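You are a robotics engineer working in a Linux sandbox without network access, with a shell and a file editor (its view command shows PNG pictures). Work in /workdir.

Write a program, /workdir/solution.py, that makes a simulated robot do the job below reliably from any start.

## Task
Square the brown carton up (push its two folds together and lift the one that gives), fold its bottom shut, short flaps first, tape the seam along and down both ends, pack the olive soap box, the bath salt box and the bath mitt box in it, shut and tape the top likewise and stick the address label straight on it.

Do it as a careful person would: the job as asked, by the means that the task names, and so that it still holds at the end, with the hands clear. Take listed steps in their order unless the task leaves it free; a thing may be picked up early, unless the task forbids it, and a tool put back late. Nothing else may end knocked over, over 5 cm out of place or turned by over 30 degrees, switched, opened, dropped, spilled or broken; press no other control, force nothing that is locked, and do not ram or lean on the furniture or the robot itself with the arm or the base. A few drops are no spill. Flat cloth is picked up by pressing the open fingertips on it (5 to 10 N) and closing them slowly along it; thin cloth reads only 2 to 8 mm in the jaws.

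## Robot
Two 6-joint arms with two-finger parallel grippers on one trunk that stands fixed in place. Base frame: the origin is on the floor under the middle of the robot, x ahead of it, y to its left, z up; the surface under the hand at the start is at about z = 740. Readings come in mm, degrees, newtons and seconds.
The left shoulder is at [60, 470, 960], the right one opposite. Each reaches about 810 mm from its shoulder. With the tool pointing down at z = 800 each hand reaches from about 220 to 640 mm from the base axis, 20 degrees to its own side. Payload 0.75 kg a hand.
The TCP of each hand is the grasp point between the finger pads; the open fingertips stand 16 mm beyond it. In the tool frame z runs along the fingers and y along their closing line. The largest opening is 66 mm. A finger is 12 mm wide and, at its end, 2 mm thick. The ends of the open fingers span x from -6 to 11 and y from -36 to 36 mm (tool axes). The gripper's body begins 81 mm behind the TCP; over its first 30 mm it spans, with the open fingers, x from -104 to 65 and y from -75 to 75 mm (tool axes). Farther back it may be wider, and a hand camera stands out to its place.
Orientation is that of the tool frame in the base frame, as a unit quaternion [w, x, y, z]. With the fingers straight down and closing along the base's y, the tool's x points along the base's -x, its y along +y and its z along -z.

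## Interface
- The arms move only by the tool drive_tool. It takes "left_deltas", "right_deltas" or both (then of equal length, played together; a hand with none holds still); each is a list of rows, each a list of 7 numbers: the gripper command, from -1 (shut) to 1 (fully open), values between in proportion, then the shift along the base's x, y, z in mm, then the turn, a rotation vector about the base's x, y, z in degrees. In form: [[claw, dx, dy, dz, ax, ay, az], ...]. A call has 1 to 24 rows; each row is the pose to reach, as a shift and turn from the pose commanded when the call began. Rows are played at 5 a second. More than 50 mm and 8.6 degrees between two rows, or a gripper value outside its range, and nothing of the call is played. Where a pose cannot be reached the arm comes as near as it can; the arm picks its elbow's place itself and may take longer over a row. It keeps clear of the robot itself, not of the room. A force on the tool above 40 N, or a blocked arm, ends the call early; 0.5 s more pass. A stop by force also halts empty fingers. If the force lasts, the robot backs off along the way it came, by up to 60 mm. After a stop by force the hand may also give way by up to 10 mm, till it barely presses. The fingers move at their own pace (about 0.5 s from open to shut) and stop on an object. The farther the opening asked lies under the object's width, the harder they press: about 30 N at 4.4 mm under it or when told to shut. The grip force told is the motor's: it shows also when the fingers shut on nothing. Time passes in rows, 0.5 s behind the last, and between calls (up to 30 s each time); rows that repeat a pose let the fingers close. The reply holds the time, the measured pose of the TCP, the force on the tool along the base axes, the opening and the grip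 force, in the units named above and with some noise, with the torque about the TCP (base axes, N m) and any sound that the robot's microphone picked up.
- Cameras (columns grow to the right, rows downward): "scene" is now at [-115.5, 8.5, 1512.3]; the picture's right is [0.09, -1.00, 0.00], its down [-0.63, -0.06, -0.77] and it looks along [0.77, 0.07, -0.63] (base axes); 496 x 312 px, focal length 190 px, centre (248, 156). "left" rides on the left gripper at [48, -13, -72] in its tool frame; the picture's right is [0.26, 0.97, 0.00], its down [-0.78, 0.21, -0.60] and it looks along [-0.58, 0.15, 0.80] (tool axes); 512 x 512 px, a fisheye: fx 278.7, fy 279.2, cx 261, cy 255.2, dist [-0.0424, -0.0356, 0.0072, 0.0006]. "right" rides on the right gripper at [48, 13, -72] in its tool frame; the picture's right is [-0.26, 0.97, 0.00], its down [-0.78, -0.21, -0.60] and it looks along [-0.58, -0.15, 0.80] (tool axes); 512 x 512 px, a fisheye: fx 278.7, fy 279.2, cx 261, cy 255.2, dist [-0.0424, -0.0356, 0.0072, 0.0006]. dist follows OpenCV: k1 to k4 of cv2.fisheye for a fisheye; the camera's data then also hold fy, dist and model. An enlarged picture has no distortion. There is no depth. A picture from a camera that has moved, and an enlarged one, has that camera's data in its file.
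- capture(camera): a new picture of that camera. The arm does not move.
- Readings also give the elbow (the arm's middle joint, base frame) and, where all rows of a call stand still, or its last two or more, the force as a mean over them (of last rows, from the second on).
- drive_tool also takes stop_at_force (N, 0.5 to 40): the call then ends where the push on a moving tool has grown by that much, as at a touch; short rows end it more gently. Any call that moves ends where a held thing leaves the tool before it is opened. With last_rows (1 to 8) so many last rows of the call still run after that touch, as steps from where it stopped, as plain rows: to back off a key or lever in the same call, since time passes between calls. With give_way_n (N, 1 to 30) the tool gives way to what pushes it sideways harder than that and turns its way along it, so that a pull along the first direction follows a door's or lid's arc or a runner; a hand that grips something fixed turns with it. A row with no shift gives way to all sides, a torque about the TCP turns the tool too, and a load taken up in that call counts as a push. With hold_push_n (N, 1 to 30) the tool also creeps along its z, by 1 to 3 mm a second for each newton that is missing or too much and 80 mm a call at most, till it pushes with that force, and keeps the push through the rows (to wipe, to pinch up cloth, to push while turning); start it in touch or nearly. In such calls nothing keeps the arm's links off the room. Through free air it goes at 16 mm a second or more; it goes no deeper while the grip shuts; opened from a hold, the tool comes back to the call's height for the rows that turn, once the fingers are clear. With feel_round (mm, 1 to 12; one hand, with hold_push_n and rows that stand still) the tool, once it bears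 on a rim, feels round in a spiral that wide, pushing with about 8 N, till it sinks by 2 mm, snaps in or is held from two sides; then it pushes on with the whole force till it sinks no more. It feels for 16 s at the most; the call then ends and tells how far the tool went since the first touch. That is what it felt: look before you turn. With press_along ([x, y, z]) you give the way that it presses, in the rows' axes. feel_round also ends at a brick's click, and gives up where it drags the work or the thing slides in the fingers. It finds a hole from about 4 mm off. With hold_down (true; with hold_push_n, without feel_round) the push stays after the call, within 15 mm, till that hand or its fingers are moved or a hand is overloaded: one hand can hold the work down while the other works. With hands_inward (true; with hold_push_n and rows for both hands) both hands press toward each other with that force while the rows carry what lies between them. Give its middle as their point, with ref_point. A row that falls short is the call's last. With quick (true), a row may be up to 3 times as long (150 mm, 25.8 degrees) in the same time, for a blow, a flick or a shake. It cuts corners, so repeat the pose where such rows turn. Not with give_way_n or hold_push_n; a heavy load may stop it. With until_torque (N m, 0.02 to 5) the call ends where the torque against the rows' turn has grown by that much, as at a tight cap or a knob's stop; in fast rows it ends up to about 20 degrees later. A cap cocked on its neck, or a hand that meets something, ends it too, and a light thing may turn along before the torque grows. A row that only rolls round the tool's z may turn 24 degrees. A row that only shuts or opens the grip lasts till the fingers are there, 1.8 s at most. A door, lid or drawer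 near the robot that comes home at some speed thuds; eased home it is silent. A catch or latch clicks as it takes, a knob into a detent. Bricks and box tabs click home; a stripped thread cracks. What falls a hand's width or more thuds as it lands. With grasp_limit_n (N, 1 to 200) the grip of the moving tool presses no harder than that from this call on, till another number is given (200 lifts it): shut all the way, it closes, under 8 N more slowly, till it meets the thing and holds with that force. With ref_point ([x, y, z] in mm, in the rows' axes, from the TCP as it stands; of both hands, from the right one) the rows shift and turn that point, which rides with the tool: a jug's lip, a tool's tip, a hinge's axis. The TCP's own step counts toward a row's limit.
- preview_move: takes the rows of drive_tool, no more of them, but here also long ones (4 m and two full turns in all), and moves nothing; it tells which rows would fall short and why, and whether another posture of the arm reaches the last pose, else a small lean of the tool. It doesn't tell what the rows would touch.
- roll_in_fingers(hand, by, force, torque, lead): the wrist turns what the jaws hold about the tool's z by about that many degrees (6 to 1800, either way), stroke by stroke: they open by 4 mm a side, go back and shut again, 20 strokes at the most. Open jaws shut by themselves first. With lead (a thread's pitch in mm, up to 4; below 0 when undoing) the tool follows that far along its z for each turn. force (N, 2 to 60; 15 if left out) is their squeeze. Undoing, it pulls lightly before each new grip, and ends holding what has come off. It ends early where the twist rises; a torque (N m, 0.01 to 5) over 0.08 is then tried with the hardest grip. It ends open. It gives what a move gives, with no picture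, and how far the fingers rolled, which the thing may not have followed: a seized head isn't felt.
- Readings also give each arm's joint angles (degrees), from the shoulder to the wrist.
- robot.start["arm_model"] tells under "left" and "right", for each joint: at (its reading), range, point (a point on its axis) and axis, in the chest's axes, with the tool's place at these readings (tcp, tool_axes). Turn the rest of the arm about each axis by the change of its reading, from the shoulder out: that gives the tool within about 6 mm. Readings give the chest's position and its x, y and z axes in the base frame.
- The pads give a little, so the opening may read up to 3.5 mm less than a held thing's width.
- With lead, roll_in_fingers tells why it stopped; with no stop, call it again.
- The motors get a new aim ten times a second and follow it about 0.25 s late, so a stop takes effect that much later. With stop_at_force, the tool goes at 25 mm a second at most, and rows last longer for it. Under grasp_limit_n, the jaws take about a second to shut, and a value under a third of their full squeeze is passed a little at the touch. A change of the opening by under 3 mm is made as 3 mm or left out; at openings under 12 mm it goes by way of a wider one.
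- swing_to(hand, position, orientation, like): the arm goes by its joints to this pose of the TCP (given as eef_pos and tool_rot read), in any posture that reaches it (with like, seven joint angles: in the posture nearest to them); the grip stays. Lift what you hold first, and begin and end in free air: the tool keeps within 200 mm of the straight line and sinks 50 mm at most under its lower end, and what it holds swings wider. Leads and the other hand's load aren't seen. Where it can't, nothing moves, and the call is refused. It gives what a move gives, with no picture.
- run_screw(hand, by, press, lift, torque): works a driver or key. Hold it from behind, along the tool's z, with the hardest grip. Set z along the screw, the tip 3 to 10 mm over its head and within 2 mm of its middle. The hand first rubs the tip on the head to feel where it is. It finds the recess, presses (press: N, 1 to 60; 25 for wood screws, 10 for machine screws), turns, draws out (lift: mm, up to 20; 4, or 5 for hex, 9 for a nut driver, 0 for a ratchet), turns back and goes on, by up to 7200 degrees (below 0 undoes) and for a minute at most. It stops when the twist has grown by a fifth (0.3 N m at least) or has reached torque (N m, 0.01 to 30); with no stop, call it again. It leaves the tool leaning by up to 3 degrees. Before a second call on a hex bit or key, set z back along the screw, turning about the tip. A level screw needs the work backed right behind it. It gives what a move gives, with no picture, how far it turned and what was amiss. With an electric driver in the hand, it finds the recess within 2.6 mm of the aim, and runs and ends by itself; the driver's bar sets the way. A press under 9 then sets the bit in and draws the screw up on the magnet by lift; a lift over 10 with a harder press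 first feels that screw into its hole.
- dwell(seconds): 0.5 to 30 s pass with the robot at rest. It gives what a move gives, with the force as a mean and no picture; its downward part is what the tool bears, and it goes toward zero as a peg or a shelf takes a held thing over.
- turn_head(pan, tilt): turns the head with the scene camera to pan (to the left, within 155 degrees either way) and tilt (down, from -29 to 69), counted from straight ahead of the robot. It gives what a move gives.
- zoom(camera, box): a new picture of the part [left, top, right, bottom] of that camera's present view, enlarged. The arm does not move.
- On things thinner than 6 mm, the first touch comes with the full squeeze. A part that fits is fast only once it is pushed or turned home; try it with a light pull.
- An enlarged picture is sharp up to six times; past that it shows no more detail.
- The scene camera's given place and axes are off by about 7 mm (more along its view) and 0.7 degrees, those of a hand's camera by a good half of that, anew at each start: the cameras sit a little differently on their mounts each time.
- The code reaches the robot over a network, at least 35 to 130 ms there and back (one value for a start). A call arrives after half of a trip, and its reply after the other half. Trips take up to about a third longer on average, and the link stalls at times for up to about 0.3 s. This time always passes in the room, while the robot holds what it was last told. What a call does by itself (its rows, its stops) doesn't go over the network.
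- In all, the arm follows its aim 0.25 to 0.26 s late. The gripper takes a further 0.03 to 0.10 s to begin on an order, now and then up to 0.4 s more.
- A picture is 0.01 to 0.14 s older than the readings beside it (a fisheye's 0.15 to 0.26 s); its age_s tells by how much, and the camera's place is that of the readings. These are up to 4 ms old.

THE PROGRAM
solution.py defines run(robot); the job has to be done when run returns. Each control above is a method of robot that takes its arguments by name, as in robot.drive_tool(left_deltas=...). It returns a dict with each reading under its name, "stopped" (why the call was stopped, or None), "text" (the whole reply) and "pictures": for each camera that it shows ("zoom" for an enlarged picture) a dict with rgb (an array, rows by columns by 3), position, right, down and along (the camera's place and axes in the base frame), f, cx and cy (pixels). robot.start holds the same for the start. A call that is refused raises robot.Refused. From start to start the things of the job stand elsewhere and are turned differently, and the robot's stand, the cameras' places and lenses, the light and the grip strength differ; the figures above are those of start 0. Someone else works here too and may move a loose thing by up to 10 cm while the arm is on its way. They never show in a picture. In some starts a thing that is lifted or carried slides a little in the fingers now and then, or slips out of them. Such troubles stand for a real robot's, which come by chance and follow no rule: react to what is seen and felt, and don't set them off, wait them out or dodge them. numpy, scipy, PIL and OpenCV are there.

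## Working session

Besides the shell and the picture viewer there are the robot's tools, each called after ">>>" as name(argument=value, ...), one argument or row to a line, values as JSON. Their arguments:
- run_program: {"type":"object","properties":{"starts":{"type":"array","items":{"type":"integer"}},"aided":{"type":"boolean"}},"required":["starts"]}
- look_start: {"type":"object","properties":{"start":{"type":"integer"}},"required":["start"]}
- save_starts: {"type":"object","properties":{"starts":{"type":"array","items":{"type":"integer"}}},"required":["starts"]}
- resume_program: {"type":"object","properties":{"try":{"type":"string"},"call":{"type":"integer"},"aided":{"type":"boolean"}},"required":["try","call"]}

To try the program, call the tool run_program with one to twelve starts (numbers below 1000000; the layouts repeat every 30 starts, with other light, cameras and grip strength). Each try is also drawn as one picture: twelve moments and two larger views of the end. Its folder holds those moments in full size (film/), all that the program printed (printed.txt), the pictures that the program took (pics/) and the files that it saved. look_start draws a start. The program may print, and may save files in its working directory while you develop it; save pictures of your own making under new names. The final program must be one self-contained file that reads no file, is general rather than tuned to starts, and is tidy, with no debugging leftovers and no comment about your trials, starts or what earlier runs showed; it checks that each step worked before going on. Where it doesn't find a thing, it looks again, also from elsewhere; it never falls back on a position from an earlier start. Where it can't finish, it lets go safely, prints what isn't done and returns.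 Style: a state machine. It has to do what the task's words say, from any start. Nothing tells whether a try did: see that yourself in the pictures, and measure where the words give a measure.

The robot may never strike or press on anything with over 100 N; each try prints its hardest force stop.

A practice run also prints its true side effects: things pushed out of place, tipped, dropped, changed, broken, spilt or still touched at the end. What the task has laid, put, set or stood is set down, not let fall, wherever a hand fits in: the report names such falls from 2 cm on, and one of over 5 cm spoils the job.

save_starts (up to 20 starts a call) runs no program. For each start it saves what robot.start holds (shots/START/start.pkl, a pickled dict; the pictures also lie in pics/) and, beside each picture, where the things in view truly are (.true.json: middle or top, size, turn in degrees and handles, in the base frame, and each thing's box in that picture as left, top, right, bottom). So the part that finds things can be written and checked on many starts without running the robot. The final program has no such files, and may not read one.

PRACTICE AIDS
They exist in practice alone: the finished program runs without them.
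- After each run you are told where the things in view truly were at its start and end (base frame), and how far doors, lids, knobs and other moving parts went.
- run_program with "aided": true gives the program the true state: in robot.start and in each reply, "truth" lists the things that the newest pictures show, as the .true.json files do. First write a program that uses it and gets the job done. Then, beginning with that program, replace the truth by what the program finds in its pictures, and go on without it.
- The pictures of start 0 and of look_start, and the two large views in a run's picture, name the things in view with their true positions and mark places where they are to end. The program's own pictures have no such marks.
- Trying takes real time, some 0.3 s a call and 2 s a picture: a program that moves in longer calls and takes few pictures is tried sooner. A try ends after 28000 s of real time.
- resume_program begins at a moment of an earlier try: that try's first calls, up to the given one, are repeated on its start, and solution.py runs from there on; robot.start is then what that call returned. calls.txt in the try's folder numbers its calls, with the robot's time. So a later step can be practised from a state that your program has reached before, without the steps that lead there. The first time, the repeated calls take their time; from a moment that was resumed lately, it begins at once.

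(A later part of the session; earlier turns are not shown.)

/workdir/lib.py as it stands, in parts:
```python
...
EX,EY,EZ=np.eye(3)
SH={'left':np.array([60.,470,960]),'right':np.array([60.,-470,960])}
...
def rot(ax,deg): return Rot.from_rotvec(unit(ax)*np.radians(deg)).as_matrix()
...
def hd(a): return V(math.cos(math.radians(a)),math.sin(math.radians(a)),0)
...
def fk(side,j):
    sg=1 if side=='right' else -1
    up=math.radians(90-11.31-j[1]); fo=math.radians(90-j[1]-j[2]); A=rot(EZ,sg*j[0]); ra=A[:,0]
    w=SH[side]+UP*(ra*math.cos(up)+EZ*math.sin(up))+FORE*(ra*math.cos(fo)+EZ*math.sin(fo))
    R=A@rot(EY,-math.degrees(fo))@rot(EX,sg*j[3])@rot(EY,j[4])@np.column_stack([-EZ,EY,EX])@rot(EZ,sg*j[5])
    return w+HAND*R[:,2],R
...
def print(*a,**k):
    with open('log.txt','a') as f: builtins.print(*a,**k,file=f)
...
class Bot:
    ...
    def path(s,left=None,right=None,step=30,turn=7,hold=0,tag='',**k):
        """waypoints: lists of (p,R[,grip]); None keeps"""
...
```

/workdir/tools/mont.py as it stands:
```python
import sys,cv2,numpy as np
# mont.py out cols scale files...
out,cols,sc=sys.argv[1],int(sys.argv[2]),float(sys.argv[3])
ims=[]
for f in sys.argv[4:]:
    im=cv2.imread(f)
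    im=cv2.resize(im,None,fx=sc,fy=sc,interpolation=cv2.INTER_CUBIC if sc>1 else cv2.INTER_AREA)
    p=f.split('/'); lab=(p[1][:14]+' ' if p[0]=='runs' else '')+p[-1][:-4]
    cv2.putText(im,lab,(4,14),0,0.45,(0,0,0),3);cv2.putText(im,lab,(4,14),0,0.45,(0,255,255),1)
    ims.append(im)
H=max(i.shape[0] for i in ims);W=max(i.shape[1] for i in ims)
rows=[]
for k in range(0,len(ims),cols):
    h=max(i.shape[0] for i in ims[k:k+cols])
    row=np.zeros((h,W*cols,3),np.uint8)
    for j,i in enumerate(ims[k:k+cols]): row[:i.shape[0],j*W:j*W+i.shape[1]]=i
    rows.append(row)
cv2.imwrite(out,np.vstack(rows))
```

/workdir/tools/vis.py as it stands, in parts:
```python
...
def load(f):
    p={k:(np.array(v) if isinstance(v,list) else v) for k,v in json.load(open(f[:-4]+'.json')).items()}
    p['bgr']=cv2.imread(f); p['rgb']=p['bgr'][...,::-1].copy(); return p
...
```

>>> run_program(
  starts=[6,1,8],
)

```text
start 6: the program ran to its end; ended at 181 s after 162 calls; force stops 0; side effects: none; picture: runs/012_start6/film.png
truly, at the start (base frame, mm): brown carton middle [372.0, 64.0, 742.0], turned -96.0 degrees; olive soap box middle [434.0, 440.0, 776.0], turned -156.0 degrees; brown carton inside top [330.0, 68.0, 813.0], turned -96.0 degrees; bath salt box middle [430.0, 353.0, 781.0], turned -156.0 degrees; bath mitt box middle [494.0, 296.0, 779.0], turned -156.0 degrees; address label middle [432.0, -455.0, 815.0], turned -90.0 degrees; brown carton back wall middle [358.0, -75.0, 751.0], turned to 178.0 degrees (shut 90.0, open 0.0); brown carton back bottom flap middle [275.0, -67.0, 751.0], turned to 0.0 degrees (shut 90.0, open 0.0); brown carton back top flap middle [442.0, -83.0, 751.0], turned to 0.0 degrees (shut 90.0, open 0.0);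 brown carton left wall middle [375.0, 94.0, 748.0], turned to 2.0 degrees (shut 90.0, open 0.0); brown carton front bottom flap middle [288.0, 72.0, 742.0], turned to 0.0 degrees (shut 90.0, open 0.0); brown carton left bottom flap middle [295.0, 102.0, 748.0], turned to 0.0 degrees (shut 90.0, open 0.0); brown carton front top flap middle [455.0, 56.0, 742.0], turned to 0.0 degrees (shut 90.0, open 0.0); brown carton left top flap middle [454.0, 87.0, 748.0], turned to 0.0 degrees (shut 90.0, open 0.0); gift board middle [448.0, 361.0, 744.0], turned -156.0 degrees; red tape gun middle [420.0, -310.0, 769.0], turned 0.0 degrees
truly, at the end (base frame, mm): brown carton middle [372.0, 64.0, 742.0], turned -96.0 degrees; olive soap box middle [421.0, 461.0, 776.0], turned -169.0 degrees; brown carton inside top [330.0, 68.0, 813.0], turned -96.0 degrees; bath salt box middle [399.0, 388.0, 781.0], turned -96.0 degrees; bath mitt box middle [440.0, 394.0, 779.0], turned -87.0 degrees; address label middle [432.0, -455.0, 815.0], turned -90.0 degrees; brown carton left bottom flap middle [295.0, 102.0, 748.0], turned to 0.0 degrees (shut 90.0, open 0.0); brown carton left wall middle [375.0, 94.0, 748.0], turned to 2.0 degrees (shut 90.0, open 0.0); brown carton front bottom flap middle [288.0, 72.0, 742.0], turned to 0.0 degrees (shut 90.0, open 0.0); brown carton left top flap middle [454.0, 87.0, 748.0], turned to 0.0 degrees (shut 90.0, open 0.0); gift board middle [448.0, 361.0, 744.0], turned -156.0 degrees; brown carton front top flap middle [455.0, 56.0, 742.0], turned to 0.0 degrees (shut 90.0, open 0.0); label feeder middle [470.0, -455.0, 777.0], turned -90.0 degrees; brown carton back bottom flap middle [275.0, -67.0, 751.0], turned to 0.0 degrees (shut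 90.0, open 0.0); brown carton back wall middle [358.0, -75.0, 751.0], turned to 178.0 degrees (shut 90.0, open 0.0); brown carton back top flap middle [442.0, -83.0, 751.0], turned to 0.0 degrees (shut 90.0, open 0.0)
truly, parts that move: brown carton back wall turns from 90 (shut) to 0 (open) degrees: 178 at the start, 178 to 178 on the way, 178 at the end; brown carton back bottom flap turns from 90 (shut) to 0 (open) degrees: 0 at the start, 0 to 0 on the way, 0 at the end; brown carton back top flap turns from 90 (shut) to 0 (open) degrees: 0 at the start, 0 to 0 on the way, 0 at the end; brown carton left wall turns from 90 (shut) to 0 (open) degrees: 2 at the start, 2 to 2 on the way, 2 at the end; brown carton front bottom flap turns from 90 (shut) to 0 (open) degrees: 0 at the start, 0 to 0 on the way, 0 at the end; brown carton left bottom flap turns from 90 (shut) to 0 (open) degrees: 0 at the start, 0 to 0 on the way, 0 at the end; brown carton front top flap turns from 90 (shut) to 0 (open) degrees: 0 at the start, 0 to 0 on the way, 0 at the end; brown carton left top flap turns from 90 (shut) to 0 (open) degrees: 0 at the start, 0 to 0 on the way, 0 at the end

start 1: the program ran to its end; ended at 191 s after 162 calls; force stops 0; side effects: none; picture: runs/012_start1/film.png
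truly, at the start (base frame, mm): brown carton middle [513.0, 124.0, 742.0], turned -95.0 degrees; olive soap box middle [603.0, 348.0, 776.0], turned 19.0 degrees; brown carton inside top [472.0, 128.0, 813.0], turned -95.0 degrees; bath salt box middle [616.0, 435.0, 781.0], turned 19.0 degrees; bath mitt box middle [558.0, 497.0, 779.0], turned 19.0 degrees; address label middle [478.0, -431.0, 815.0], turned -99.0 degrees; brown carton back bottom flap middle [417.0, -7.0, 751.0], turned to 0.0 degrees (shut 90.0, open 0.0); brown carton front bottom flap middle [430.0, 132.0, 742.0], turned to 0.0 degrees (shut 90.0, open 0.0); brown carton back wall middle [500.0, -15.0, 751.0], turned to 178.0 degrees (shut 90.0, open 0.0); brown carton left bottom flap middle [437.0, 161.0, 748.0], turned to 0.0 degrees (shut 90.0, open 0.0); brown carton left wall middle [516.0, 154.0, 748.0], turned to 2.0 degrees (shut 90.0, open 0.0); brown carton back top flap middle [584.0, -23.0, 751.0], turned to 0.0 degrees (shut 90.0, open 0.0); red tape gun middle [531.0, -242.0, 769.0], turned -1.0 degrees; brown carton front top flap middle [597.0, 116.0, 742.0], turned to 0.0 degrees (shut 90.0, open 0.0)
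truly, at the end (base frame, mm): brown carton middle [513.0, 124.0, 742.0], turned -95.0 degrees; olive soap box middle [603.0, 348.0, 776.0], turned 19.0 degrees; brown carton inside top [472.0, 128.0, 813.0], turned -95.0 degrees; bath salt box middle [616.0, 435.0, 781.0], turned 19.0 degrees; bath mitt box middle [558.0, 497.0, 779.0], turned 19.0 degrees; address label middle [478.0, -431.0, 815.0], turned -99.0 degrees; gift board middle [597.0, 428.0, 744.0], turned 19.0 degrees
truly, parts that move: brown carton back bottom flap turns from 90 (shut) to 0 (open) degrees: 0 at the start, 0 to 0 on the way, 0 at the end; brown carton front bottom flap turns from 90 (shut) to 0 (open) degrees: 0 at the start, 0 to 0 on the way, 0 at the end; brown carton back wall turns from 90 (shut) to 0 (open) degrees: 178 at the start, 178 to 178 on the way, 178 at the end; brown carton left bottom flap turns from 90 (shut) to 0 (open) degrees: 0 at the start, 0 to 0 on the way, 0 at the end; brown carton left wall turns from 90 (shut) to 0 (open) degrees: 2 at the start, 2 to 2 on the way, 2 at the end; brown carton back top flap turns from 90 (shut) to 0 (open) degrees: 0 at the start, 0 to 0 on the way, 0 at the end; brown carton front top flap turns from 90 (shut) to 0 (open) degrees: 0 at the start, 0 to 0 on the way, 0 at the end; brown carton left top flap turns from 90 (shut) to 0 (open) degrees: 0 at the start, 0 to 0 on the way, 0 at the end

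start 8: the program ran to its end; ended at 176 s after 162 calls; force stops 0; side effects: none; picture: runs/012_start8/film.png
truly, at the start (base frame, mm): olive soap box middle [567.0, 255.0, 776.0], turned 110.0 degrees; brown carton inside top [475.0, -2.0, 813.0], turned -108.0 degrees; bath salt box middle [480.0, 266.0, 781.0], turned 110.0 degrees; bath mitt box middle [419.0, 206.0, 779.0], turned 110.0 degrees; address label middle [525.0, -557.0, 815.0], turned -70.0 degrees; brown carton back bottom flap middle [392.0, -122.0, 751.0], turned to 0.0 degrees (shut 90.0, open 0.0); brown carton back wall middle [472.0, -148.0, 751.0], turned to 178.0 degrees (shut 90.0, open 0.0); brown carton front bottom flap middle [435.0, 11.0, 742.0], turned to 0.0 degrees (shut 90.0, open 0.0); brown carton left bottom flap middle [448.0, 38.0, 748.0], turned to 0.0 degrees (shut 90.0, open 0.0); brown carton back top flap middle [551.0, -174.0, 751.0], turned to 0.0 degrees (shut 90.0, open 0.0); gift board middle [487.0, 247.0, 744.0], turned 110.0 degrees; brown carton left wall middle [524.0, 14.0, 748.0], turned to 2.0 degrees (shut 90.0, open 0.0); red tape gun middle [489.0, -354.0, 769.0], turned -11.0 degrees; brown carton front top flap middle [594.0, -41.0, 742.0], turned to 0.0 degrees (shut 90.0, open 0.0); brown carton left top flap middle [600.0, -11.0, 748.0], turned to 0.0 degrees (shut 90.0, open 0.0)
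truly, at the end (base frame, mm): olive soap box middle [567.0, 255.0, 776.0], turned 110.0 degrees; brown carton inside top [475.0, -2.0, 813.0], turned -108.0 degrees; bath salt box middle [480.0, 266.0, 781.0], turned 110.0 degrees; bath mitt box middle [419.0, 206.0, 779.0], turned 110.0 degrees; address label middle [525.0, -557.0, 815.0], turned -70.0 degrees; red tape gun middle [489.0, -354.0, 769.0], turned -11.0 degrees; brown carton back top flap middle [551.0, -174.0, 751.0], turned to 0.0 degrees (shut 90.0, open 0.0); brown carton back wall middle [472.0, -148.0, 751.0], turned to 178.0 degrees (shut 90.0, open 0.0); brown carton back bottom flap middle [392.0, -122.0, 751.0], turned to 0.0 degrees (shut 90.0, open 0.0); brown carton front top flap middle [594.0, -41.0, 742.0], turned to 0.0 degrees (shut 90.0, open 0.0); brown carton left top flap middle [600.0, -11.0, 748.0], turned to 0.0 degrees (shut 90.0, open 0.0); gift board middle [487.0, 247.0, 744.0], turned 110.0 degrees; brown carton left wall middle [524.0, 14.0, 748.0], turned to 2.0 degrees (shut 90.0, open 0.0); brown carton front bottom flap middle [435.0, 11.0, 742.0], turned to 0.0 degrees (shut 90.0, open 0.0); brown carton left bottom flap middle [448.0, 38.0, 748.0], turned to 0.0 degrees (shut 90.0, open 0.0); label feeder middle [561.0, -544.0, 777.0], turned -70.0 degrees
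truly, parts that move: brown carton back bottom flap turns from 90 (shut) to 0 (open) degrees: 0 at the start, 0 to 0 on the way, 0 at the end; brown carton back wall turns from 90 (shut) to 0 (open) degrees: 178 at the start, 178 to 178 on the way, 178 at the end; brown carton front bottom flap turns from 90 (shut) to 0 (open) degrees: 0 at the start, 0 to 0 on the way, 0 at the end; brown carton left bottom flap turns from 90 (shut) to 0 (open) degrees: 0 at the start, 0 to 0 on the way, 0 at the end; brown carton back top flap turns from 90 (shut) to 0 (open) degrees: 0 at the start, 0 to 0 on the way, 0 at the end; brown carton left wall turns from 90 (shut) to 0 (open) degrees: 2 at the start, 2 to 2 on the way, 2 at the end; brown carton front top flap turns from 90 (shut) to 0 (open) degrees: 0 at the start, 0 to 0 on the way, 0 at the end; brown carton left top flap turns from 90 (shut) to 0 (open) degrees: 0 at the start, 0 to 0 on the way, 0 at the end
```

```bash
cd /workdir && cat > tools/fitj.py <<'E'
import sys; sys.path.insert(0,'/workdir')
from lib import *
from builtins import print
from scipy.optimize import least_squares
np.set_printoptions(precision=3)
def loads(h,j):
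    sg=1 if h=='right' else -1
    p,R=fk(h,j); ra=hd(sg*j[0]); n=np.cross(EZ,ra); fo=math.radians(90-j[1]-j[2])
    f=ra*math.cos(fo)+EZ*math.sin(fo); a5=rot(f,sg*j[3])@n
    ax=[sg*EZ,n,n,sg*f,a5,sg*R[:,2]]
    z=[a@np.cross(R[:,2],-EZ) for a in ax]; x=[a@np.cross(R[:,0],-EZ) for a in ax]
    return math.sin(math.radians(j[1]+11.31)),math.cos(fo),z,x
def feats(h,j,k):
    u,f,z,x=loads(h,j)
    return [[1],[1,u,f,z[1]],[1,f,z[2]],[1,z[3],x[3]],[1,z[4],x[4]],[1,x[5]]][k]
if __name__=='__main__':
  for k in range(6):
   for run in ('6','1','8'):
    d=pickle.load(open(f'runs/012_start{run}/data.pkl','rb'))
    for h in SH:
        X=[];prev=None
        for blk,i,o,st in d:
            c,m,jr,F,T=o[h]; m=np.array(jr)[[0,1,3,4,5,6]]*0.5+0.5*m
            if i>0: X.append((c[k],prev[k],m[k],feats(h,m,k)))
            prev=m
        c,p,m=[np.array([x[i] for x in X]) for i in range(3)]; A=np.array([x[3] for x in X])
        def res(w):
            g=A@w[2:]; f=w[0]+w[1]*np.abs(g)
            return np.clip(p,c+g-f,c+g+f)-m
        r=least_squares(res,[0.3,0]+[0.01]*A.shape[1],loss='soft_l1',f_scale=0.1)
        print(k,run,h[0],r.x,'rms %.3f raw %.3f'%(np.std(r.fun),np.std(m-c)))
E
python3 tools/fitj.py
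```

```text
0 6 l [0.133 2.66  0.008] rms 0.115 raw 0.183
0 6 r [0.141 2.352 0.012] rms 0.119 raw 0.198
0 1 l [ 0.131 -2.973  0.005] rms 0.121 raw 0.158
0 1 r [0.078 1.29  0.023] rms 0.127 raw 0.159
0 8 l [ 0.298 -8.131  0.022] rms 0.127 raw 0.164
0 8 r [ 0.158 -0.894 -0.027] rms 0.151 raw 0.191
1 6 l [ 0.229  0.496 -0.359  0.999  0.983  0.063] rms 0.128 raw 0.737
1 6 r [-0.028  0.861 -0.286  0.883  0.913  0.086] rms 0.141 raw 0.613
1 1 l [0.389 0.312 0.082 1.027 0.437 0.238] rms 0.126 raw 0.546
1 1 r [ 0.312  0.435  0.985  0.51  -0.379  0.148] rms 0.107 raw 0.594
1 8 l [ 0.485  0.221 -0.462  0.921  1.174  0.164] rms 0.137 raw 0.643
1 8 r [ 0.052  0.699 -0.166  0.987  0.763  0.228] rms 0.206 raw 0.750
2 6 l [ 0.153  0.934  0.502 -0.15   0.22 ] rms 0.190 raw 0.451
2 6 r [ 0.548 -0.292  0.344  0.031  0.145] rms 0.163 raw 0.426
2 1 l [ 0.603 -0.415 -0.039  0.444  0.155] rms 0.178 raw 0.463
2 1 r [ 0.398  0.038 -0.81   1.44   0.003] rms 0.159 raw 0.405
2 8 l [0.353 0.162 0.06  0.301 0.137] rms 0.171 raw 0.408
2 8 r [ 0.428 -0.168  0.747 -0.471  0.252] rms 0.418 raw 0.553
3 6 l [ 0.134  0.164 -0.048  0.482 -0.049] rms 0.137 raw 0.330
3 6 r [ 0.366 -0.511 -0.052  0.425 -0.146] rms 0.204 raw 0.409
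3 1 l [ 0.135  0.224 -0.048  0.465 -0.043] rms 0.130 raw 0.344
3 1 r [ 0.067  0.522 -0.027  0.454 -0.03 ] rms 0.148 raw 0.360
3 8 l [ 0.131  0.141 -0.049  0.416 -0.102] rms 0.198 raw 0.337
3 8 r [ 0.17   0.139 -0.064  0.591 -0.048] rms 0.191 raw 0.312
4 6 l [ 0.24  -0.435 -0.028  0.093 -0.06 ] rms 0.167 raw 0.262
4 6 r [ 0.173  0.804  0.061  0.217 -0.009] rms 0.177 raw 0.272
4 1 l [ 0.198 -0.147  0.003  0.168 -0.081] rms 0.153 raw 0.240
4 1 r [ 0.275 -0.223 -0.038  0.186 -0.052] rms 0.163 raw 0.278
4 8 l [ 0.303 -1.    -0.051  0.081 -0.188] rms 0.160 raw 0.276
4 8 r [ 0.259 -0.068  0.011  0.169 -0.003] rms 0.291 raw 0.379
5 6 l [ 0.118  0.165 -0.058 -0.109] rms 0.183 raw 0.232
5 6 r [ 0.264 -1.346  0.022 -0.197] rms 0.247 raw 0.298
5 1 l [ 0.11   0.474 -0.017 -0.245] rms 0.176 raw 0.257
5 1 r [ 0.151  0.048  0.019 -0.189] rms 0.222 raw 0.269
5 8 l [ 0.097  0.372 -0.019 -0.149] rms 0.235 raw 0.267
5 8 r [ 0.1    0.463 -0.059 -0.216] rms 0.264 raw 0.292
```

```bash
cd /workdir && cat lib.py && cat tools/fitj.py && cat tools/last.sh
```

```text
import numpy as np, pickle, os, math
from scipy.spatial.transform import Rotation as Rot
np.set_printoptions(precision=1,suppress=True,linewidth=200)
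EX,EY,EZ=np.eye(3)
SH={'left':np.array([60.,470,960]),'right':np.array([60.,-470,960])}
UP,FORE,HAND=305.9,300.0,199.7
def V(*a): return np.array(a,float)
def unit(v): v=np.asarray(v,float); return v/np.linalg.norm(v)
def rot(ax,deg): return Rot.from_rotvec(unit(ax)*np.radians(deg)).as_matrix()
def q2m(q): return Rot.from_quat([q[1],q[2],q[3],q[0]]).as_matrix()
def m2q(R): x,y,z,w=Rot.from_matrix(R).as_quat(); return [w,x,y,z]
def rv(R): return np.degrees(Rot.from_matrix(R).as_rotvec())
def rvm(v): return Rot.from_rotvec(np.radians(v)).as_matrix()
def frame(z,y=None,x=None):
    z=unit(z)
    if y is not None:
        y=unit(np.asarray(y,float)-z*(z@y)); return np.column_stack([np.cross(y,z),y,z])
    x=unit(np.asarray(x,float)-z*(z@x)); return np.column_stack([x,np.cross(z,x),z])
def hd(a): return V(math.cos(math.radians(a)),math.sin(math.radians(a)),0)
def ik(side,p,R,flip=False):
    """joint angles as read (6), or None"""
    sg=1 if side=='right' else -1
    w=p-HAND*R[:,2]-SH[side]; r=math.hypot(w[0],w[1]); d=math.hypot(r,w[2])
    if d>=UP+FORE or d<60: return None
    az=math.atan2(w[1],w[0]); el=math.atan2(w[2],r)
    a=math.acos((UP*UP+d*d-FORE*FORE)/(2*UP*d)); b=math.acos((UP*UP+FORE*FORE-d*d)/(2*UP*FORE))
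    up=el+a; fo=up-(math.pi-b)
    j2=90-math.degrees(up)-11.31; j3=-math.degrees(fo)-j2+90
    ra=V(math.cos(az),math.sin(az),0); f=ra*math.cos(fo)+EZ*math.sin(fo); n=V(-ra[1],ra[0],0); dn=np.cross(n,f)
    z=R[:,2]; j5=math.acos(np.clip(z@f,-1,1)); j4=math.atan2(z@n,z@dn)
    if flip: j5=-j5; j4=(j4+2*math.pi)%(2*math.pi)-math.pi
    ax=n*math.cos(j4)-dn*math.sin(j4)
    j6=math.atan2(R[:,1]@np.cross(z,ax),R[:,1]@ax)
    return V(sg*math.degrees(az),j2,j3,sg*math.degrees(j4),math.degrees(j5),sg*math.degrees(j6))
def fk(side,j):
    sg=1 if side=='right' else -1
    up=math.radians(90-11.31-j[1]); fo=math.radians(90-j[1]-j[2]); A=rot(EZ,sg*j[0]); ra=A[:,0]
    w=SH[side]+UP*(ra*math.cos(up)+EZ*math.sin(up))+FORE*(ra*math.cos(fo)+EZ*math.sin(fo))
    R=A@rot(EY,-math.degrees(fo))@rot(EX,sg*j[3])@rot(EY,j[4])@np.column_stack([-EZ,EY,EX])@rot(EZ,sg*j[5])
    return w+HAND*R[:,2],R
LO=V(-175,-104,2,-175,-105,-175);HI=V(175,70,178,175,126,175)
def margin(side,p,R):
    j=ik(side,p,R)
    return -99 if j is None else min((j-LO).min(),(HI-j).min())
def proj(p,X):
    d=np.asarray(X,float)-p['position']; x,y,z=d@p['right'],d@p['down'],d@p['along']
    if p.get('model')=='fisheye':
        r=np.hypot(x,y); t=np.arctan2(r,z); k=p['dist']; td=t*(1+k[0]*t**2+k[1]*t**4+k[2]*t**6+k[3]*t**8)
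        return np.stack([p['cx']+p['f']*td*x/r,p['cy']+p['fy']*td*y/r],-1)
    return np.stack([p['cx']+p['f']*x/z,p['cy']+p['f']*y/z],-1)
import builtins
def print(*a,**k):
    with open('log.txt','a') as f: builtins.print(*a,**k,file=f)
def ii(v): return '('+','.join(str(int(round(x))) for x in v)+')'
class Bot:
    def __init__(s,robot,state=None):
        s.r=robot; s.last=robot.start; s.n=0; s.truth={}; s.cam=None; s.mem={}; s.quiet=False
        s.cmd={h:(s.pos(h),s.ori(h)) for h in SH}; s.grip={h:1.0 for h in SH}
        if state:
            run,call=state
            d=pickle.load(open(f'/workdir/runs/{run}/state.pkl','rb'))
            s.hist={k:v for k,v in d.items() if k<=call}
            s.cmd,s.grip,s.cam,s.mem,s.truth=pickle.loads(d[call]); s.n=call
        else: s.hist={}; s.note(robot.start)
    def pos(s,h): return np.array(s.last[h+'_eef_pos'],float)
    def ori(s,h): return q2m(s.last[h+'_tool_rot'])
    def note(s,r):
        for t in r.get('truth') or []: s.truth[t['name']]=dict(t,call=s.n)
        if 'scene' in r.get('pictures',{}): s.cam={k:v for k,v in r['pictures']['scene'].items() if k!='rgb'}
    def save(s):
        s.hist[s.n]=pickle.dumps((s.cmd,s.grip,s.cam,s.mem,s.truth)); pickle.dump(s.hist,open('state.pkl','wb'))
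    def call(s,name,**k):
        r=getattr(s.r,name)(**k); s.n+=1; s.note(r)
        if 'left_eef_pos' in r: s.last=r
        s.save(); return r
    def extra(s,r):
        keys=('stops so far','time_s','left_','right_','chest','head pan','left joints allow','right joints allow')
        return ' | '.join(l[:getattr(s,'cut',130)] for l in r['text'].split('\n') if not l.startswith(keys))
    def rep(s,tag,hands,r):
        if s.quiet and not r['stopped'] and not s.extra(r): return
        o=f"[{s.n}] t={r.get('time_s')} {tag}"
        for h in hands:
            o+=f" {h[0].upper()} p{ii(s.pos(h))} e{ii(s.pos(h)-s.cmd[h][0])} F{ii(r[h+'_force'])} w{r[h+'_width']:.0f}"
        print(o,s.extra(r))
    def swing(s,h,p,R):
        j=ik(h,p,R); k={} if j is None else {'like':[j[0],j[1],0,*j[2:]]}
        r=s.call('swing_to',hand=h,position=[float(v) for v in p],orientation=[float(v) for v in m2q(R)],**k)
        s.cmd[h]=(np.array(p,float),R); s.save(); s.rep('swing',[h],r); return r
    def path(s,left=None,right=None,step=30,turn=7,hold=0,tag='',**k):
        """waypoints: lists of (p,R[,grip]); None keeps"""
        W={h:(w if isinstance(w,list) else [w]) for h,w in (('left',left),('right',right)) if w is not None}
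        n=max(len(w) for w in W.values()); rows={h:[] for h in W}; cur={h:(*s.cmd[h],s.grip[h]) for h in W}
        for i in range(n):
            nx={}
            for h,w in W.items():
                t=tuple(w[min(i,len(w)-1)])+(None,None); nx[h]=tuple(c if v is None else v for c,v in zip(cur[h],t))
            m=max(1,*[max(math.ceil(np.linalg.norm(nx[h][0]-cur[h][0])/step-1e-6),math.ceil(np.linalg.norm(rv(nx[h][1]@cur[h][1].T))/turn-1e-6)) for h in W])
            for h in W:
                d=rv(nx[h][1]@cur[h][1].T)
                for j in range(1,m+1): rows[h].append((cur[h][0]+(nx[h][0]-cur[h][0])*j/m,rvm(d*j/m)@cur[h][1],nx[h][2]))
            cur=nx
        for h in W:
            rows[h]+=[rows[h][-1]]*hold
            mg=min(margin(h,p,R) for p,R,g in rows[h])
            if mg<1: print('   ! margin',h,round(mg,1))
        N=len(rows[h])
        for a in range(0,N,24):
            arg={h+'_deltas':[[float(g),*map(float,p-s.cmd[h][0]),*map(float,rv(R@s.cmd[h][1].T))] for p,R,g in rows[h][a:a+24]] for h in W}
            r=s.call('drive_tool',**arg,**k)
            for h in W:
                p,R,g=rows[h][a:a+24][-1]; s.cmd[h]=(p,R); s.grip[h]=g
            s.rep(tag,list(W),r)
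            if r['stopped']:
                for h in W: s.cmd[h]=(s.pos(h),s.ori(h))
                s.save(); return r
            s.save()
        return r
    def go(s,h,p=None,R=None,g=None,**k): return s.path(**{h:[(None if p is None else np.array(p,float),R,g)]},**k)
    def settle(s,h,p,R=None,tol=1.5,n=3,**k):
        for i in range(n):
            e=np.asarray(p)-s.pos(h); a=V(0,0,0) if R is None else rv(R@s.ori(h).T)
            if np.linalg.norm(e)<tol: break
            s.go(h,s.cmd[h][0]+e,rvm(a*0.8)@s.cmd[h][1],tag='settle',**k)
    def touch(s,h,d,dist=25,f=5,step=2):
        return s.rel(h,unit(d)*dist,step=step,stop_at_force=f,tag='touch')
    def rel(s,h,d=(0,0,0),a=(0,0,0),g=None,**k): return s.go(h,s.cmd[h][0]+np.array(d,float),rvm(a)@s.cmd[h][1],g,**k)
    def hzoom(s,h,box): return s.call('zoom',camera=h,box=box)['pictures']['zoom']
    def shot(s,cam): r=s.call('capture',camera=cam); return r['pictures'][cam]
    def zoom(s,X,half=250):
        c=proj(s.cam,X); h=half*s.cam['f']/((np.asarray(X)-s.cam['position'])@s.cam['along']); v=h*312/496
        c=np.clip(c,[h,v],[496-h,312-v])
        r=s.call('zoom',camera='scene',box=[int(c[0]-h),int(c[1]-v),int(c[0]+h),int(c[1]+v)]); return r['pictures']['zoom']
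    def head(s,pan,tilt): s.call('turn_head',pan=pan,tilt=tilt); return s.shot('scene')
    def ang(s,n='left wall'): return s.truth['brown carton '+n]['now']
    def carton(s):
        o=f'   T[{s.n}]'
        for n,t in s.truth.items():
            if n.startswith('brown carton') and t['call']==s.n:
                nm=''.join(w[0] for w in n.split()[2:]).upper()
                if 'now' in t: o+=f" {nm}={t['now']:.0f}" if abs(t['now'])>0.6 and nm not in('BW','RW') else ''
                elif nm=='': o+=f" C{ii(t['centre'])} yaw={t['yaw']:.0f} tilt={t['tilt']}"
                else: pass
        print(o)

DOWN=frame(-EZ,y=EY)
PARK={'left':V(250,650,1100),'right':V(250,-650,1100)}
def tool(az,tilt,roll=0):
    """points down, leaning out by tilt toward heading az; roll about own z"""
    return rot(EZ,az)@rot(EY,-tilt)@DOWN@rot(EZ,roll)
import sys; sys.path.insert(0,'/workdir')
from lib import *
from builtins import print
from scipy.optimize import least_squares
np.set_printoptions(precision=3)
def loads(h,j):
    sg=1 if h=='right' else -1
    p,R=fk(h,j); ra=hd(sg*j[0]); n=np.cross(EZ,ra); fo=math.radians(90-j[1]-j[2])
    f=ra*math.cos(fo)+EZ*math.sin(fo); a5=rot(f,sg*j[3])@n
    ax=[sg*EZ,n,n,sg*f,a5,sg*R[:,2]]
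    z=[a@np.cross(R[:,2],-EZ) for a in ax]; x=[a@np.cross(R[:,0],-EZ) for a in ax]
    return math.sin(math.radians(j[1]+11.31)),math.cos(fo),z,x
def feats(h,j,k):
    u,f,z,x=loads(h,j)
    return [[1],[1,u,f,z[1]],[1,f,z[2]],[1,z[3],x[3]],[1,z[4],x[4]],[1,x[5]]][k]
if __name__=='__main__':
  for k in range(6):
   for run in ('6','1','8'):
    d=pickle.load(open(f'runs/012_start{run}/data.pkl','rb'))
    for h in SH:
        X=[];prev=None
        for blk,i,o,st in d:
            c,m,jr,F,T=o[h]; m=np.array(jr)[[0,1,3,4,5,6]]*0.5+0.5*m
            if i>0: X.append((c[k],prev[k],m[k],feats(h,m,k)))
            prev=m
        c,p,m=[np.array([x[i] for x in X]) for i in range(3)]; A=np.array([x[3] for x in X])
        def res(w):
            g=A@w[2:]; f=w[0]+w[1]*np.abs(g)
            return np.clip(p,c+g-f,c+g+f)-m
        r=least_squares(res,[0.3,0]+[0.01]*A.shape[1],loss='soft_l1',f_scale=0.1)
        print(k,run,h[0],r.x,'rms %.3f raw %.3f'%(np.std(r.fun),np.std(m-c)))
#!/bin/bash
# last.sh cols scale [pattern] : print log + montage of newest run
R=$(ls -dt runs/*/ | head -1); R=${R%/}
echo $R; cut -c1-260 $R/log.txt | tail -${N:-60}
python3 tools/mont.py v/a.png ${1:-3} ${2:-1} $(ls $R/pics/*.png | grep -v '/000_' | grep -E "${3:-zoom|left|right}")
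```

View /workdir/start0/pics/000_scene.png

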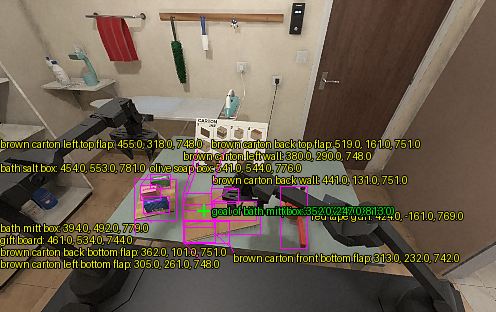

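```bash
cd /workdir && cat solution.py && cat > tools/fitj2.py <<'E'
import sys; sys.path.insert(0,'/workdir'); sys.path.insert(0,'/workdir/tools')
from fitj import *
np.set_printoptions(precision=3)
for k in range(6):
    X=[]
    for run in ('6','1','8'):
        d=pickle.load(open(f'runs/012_start{run}/data.pkl','rb'))
        for h in SH:
            prev=None
            for blk,i,o,st in d:
                c,m,jr,F,T=o[h]; m=np.array(jr)[[0,1,3,4,5,6]]*0.5+0.5*m
                if i>0: X.append((c[k],prev[k],m[k],feats(h,m,k),run+h[0]))
                prev=m
    c,p,m=[np.array([x[i] for x in X]) for i in range(3)]; A=np.array([x[3] for x in X]); tag=np.array([x[4] for x in X])
    def res(w):
        g=A@w[2:]; f=w[0]+w[1]*np.abs(g)
        return np.clip(p,c+g-f,c+g+f)-m
    r=least_squares(res,[0.3,0]+[0.01]*A.shape[1],loss='soft_l1',f_scale=0.1)
    print(k,len(X),r.x,'rms %.3f mad %.3f raw %.3f'%(np.std(r.fun),np.median(abs(r.fun)),np.std(m-c)),{t:round(float(np.median(r.fun[tag==t])),2) for t in sorted(set(tag))})
E
python3 tools/fitj2.py; grep -rh "commanded pose now lies" runs/*/*.txt | head -3; ls runs/011_start6 runs/011_start6/pics
```

```text
import sys; sys.path.insert(0,'/workdir')
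from lib import *
def run(robot):
    b=Bot(robot); b.quiet=True; b.cut=400
    rng=np.random.default_rng(int(abs(b.pos('left')[0])*10)); out=[]
    def ok(h,j):
        p,R=fk(h,j); sg=1 if h=='left' else -1
        return (j>LO+8).all() and (j<HI-8).all() and j[4]>15 and p[2]>900 and 230<p[0]<520 and p[1]*sg>110 and R[2,2]<0.1
    for blk in range(9):
        J={}
        for h in SH:
            while 1:
                j=V(rng.uniform(-30,70),rng.uniform(-30,55),rng.uniform(25,130),rng.uniform(-90,90),rng.uniform(25,110),rng.uniform(-100,100))
                if ok(h,j) and fk(h,j)[0][2]<1080:
                    try: b.swing(h,*fk(h,j)); break
                    except robot.Refused: pass
            J[h]=j
        for i in range(16):
            for h in SH:
                for k in range(200):
                    j=J[h]+rng.choice([-2.5,-1,-.3,0,.3,1,2.5],6)
                    if ok(h,j): J[h]=j; break
            r=b.path(left=fk('left',J['left']),right=fk('right',J['right']),step=48,turn=8.4,hold=int(i%4==3)*3)
            out.append((blk,i,{h:(J[h].copy(),ik(h,b.pos(h),b.ori(h)),r[h+'_joint angles'],r[h+'_force'],r[h+'_torque']) for h in SH},r['stopped']))
    pickle.dump(out,open('data.pkl','wb'))
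    b.swing('left',V(330,200,800),DOWN) if 0 else None
0 810 [0.126 0.91  0.007] rms 0.130 mad 0.082 raw 0.177 {np.str_('1l'): -0.0, np.str_('1r'): -0.01, np.str_('6l'): 0.0, np.str_('6r'): 0.0, np.str_('8l'): -0.0, np.str_('8r'): 0.02}
1 810 [ 0.216  0.519 -0.168  0.948  0.78   0.132] rms 0.153 mad 0.075 raw 0.661 {np.str_('1l'): 0.01, np.str_('1r'): 0.01, np.str_('6l'): 0.0, np.str_('6r'): 0.0, np.str_('8l'): -0.01, np.str_('8r'): -0.0}
2 810 [ 0.435 -0.056  0.168  0.228  0.138] rms 0.245 mad 0.106 raw 0.456 {np.str_('1l'): -0.0, np.str_('1r'): -0.05, np.str_('6l'): 0.0, np.str_('6r'): -0.0, np.str_('8l'): 0.02, np.str_('8r'): 0.04}
3 810 [ 0.151  0.186 -0.034  0.468 -0.048] rms 0.174 mad 0.097 raw 0.355 {np.str_('1l'): 0.01, np.str_('1r'): -0.01, np.str_('6l'): 0.01, np.str_('6r'): -0.0, np.str_('8l'): 0.03, np.str_('8r'): -0.01}
4 810 [ 0.245 -0.204 -0.017  0.14  -0.077] rms 0.196 mad 0.108 raw 0.292 {np.str_('1l'): -0.0, np.str_('1r'): 0.02, np.str_('6l'): -0.01, np.str_('6r'): -0.03, np.str_('8l'): -0.0, np.str_('8r'): -0.0}
5 810 [ 0.132  0.101 -0.02  -0.17 ] rms 0.227 mad 0.136 raw 0.272 {np.str_('1l'): 0.0, np.str_('1r'): -0.02, np.str_('6l'): -0.0, np.str_('6r'): -0.01, np.str_('8l'): -0.01, np.str_('8r'): 0.03}
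[10] t=15.0 touch L p(384,184,753) e(-6,3,5) F(-2,1,4) w0 stopped in row 11 (left hand): the force on the tool changed by as much as was asked; the commanded pose now lies on the row's lin
[17] t=24.8 touch R p(344,-195,754) e(-5,-4,5) F(-4,-3,6) w0 stopped in row 11 (right hand): the force on the tool changed by as much as was asked; the commanded pose now lies on the row's li
runs/011_start6:
calls.txt
film
film.png
log.txt
pics
printed.txt
solution.py
state.pkl

runs/011_start6/pics:
005_scene.json
005_scene.png
023_scene.json
023_scene.png
039_zoom.json
039_zoom.png
057_zoom.json
057_zoom.png
076_zoom.json
076_zoom.png
```

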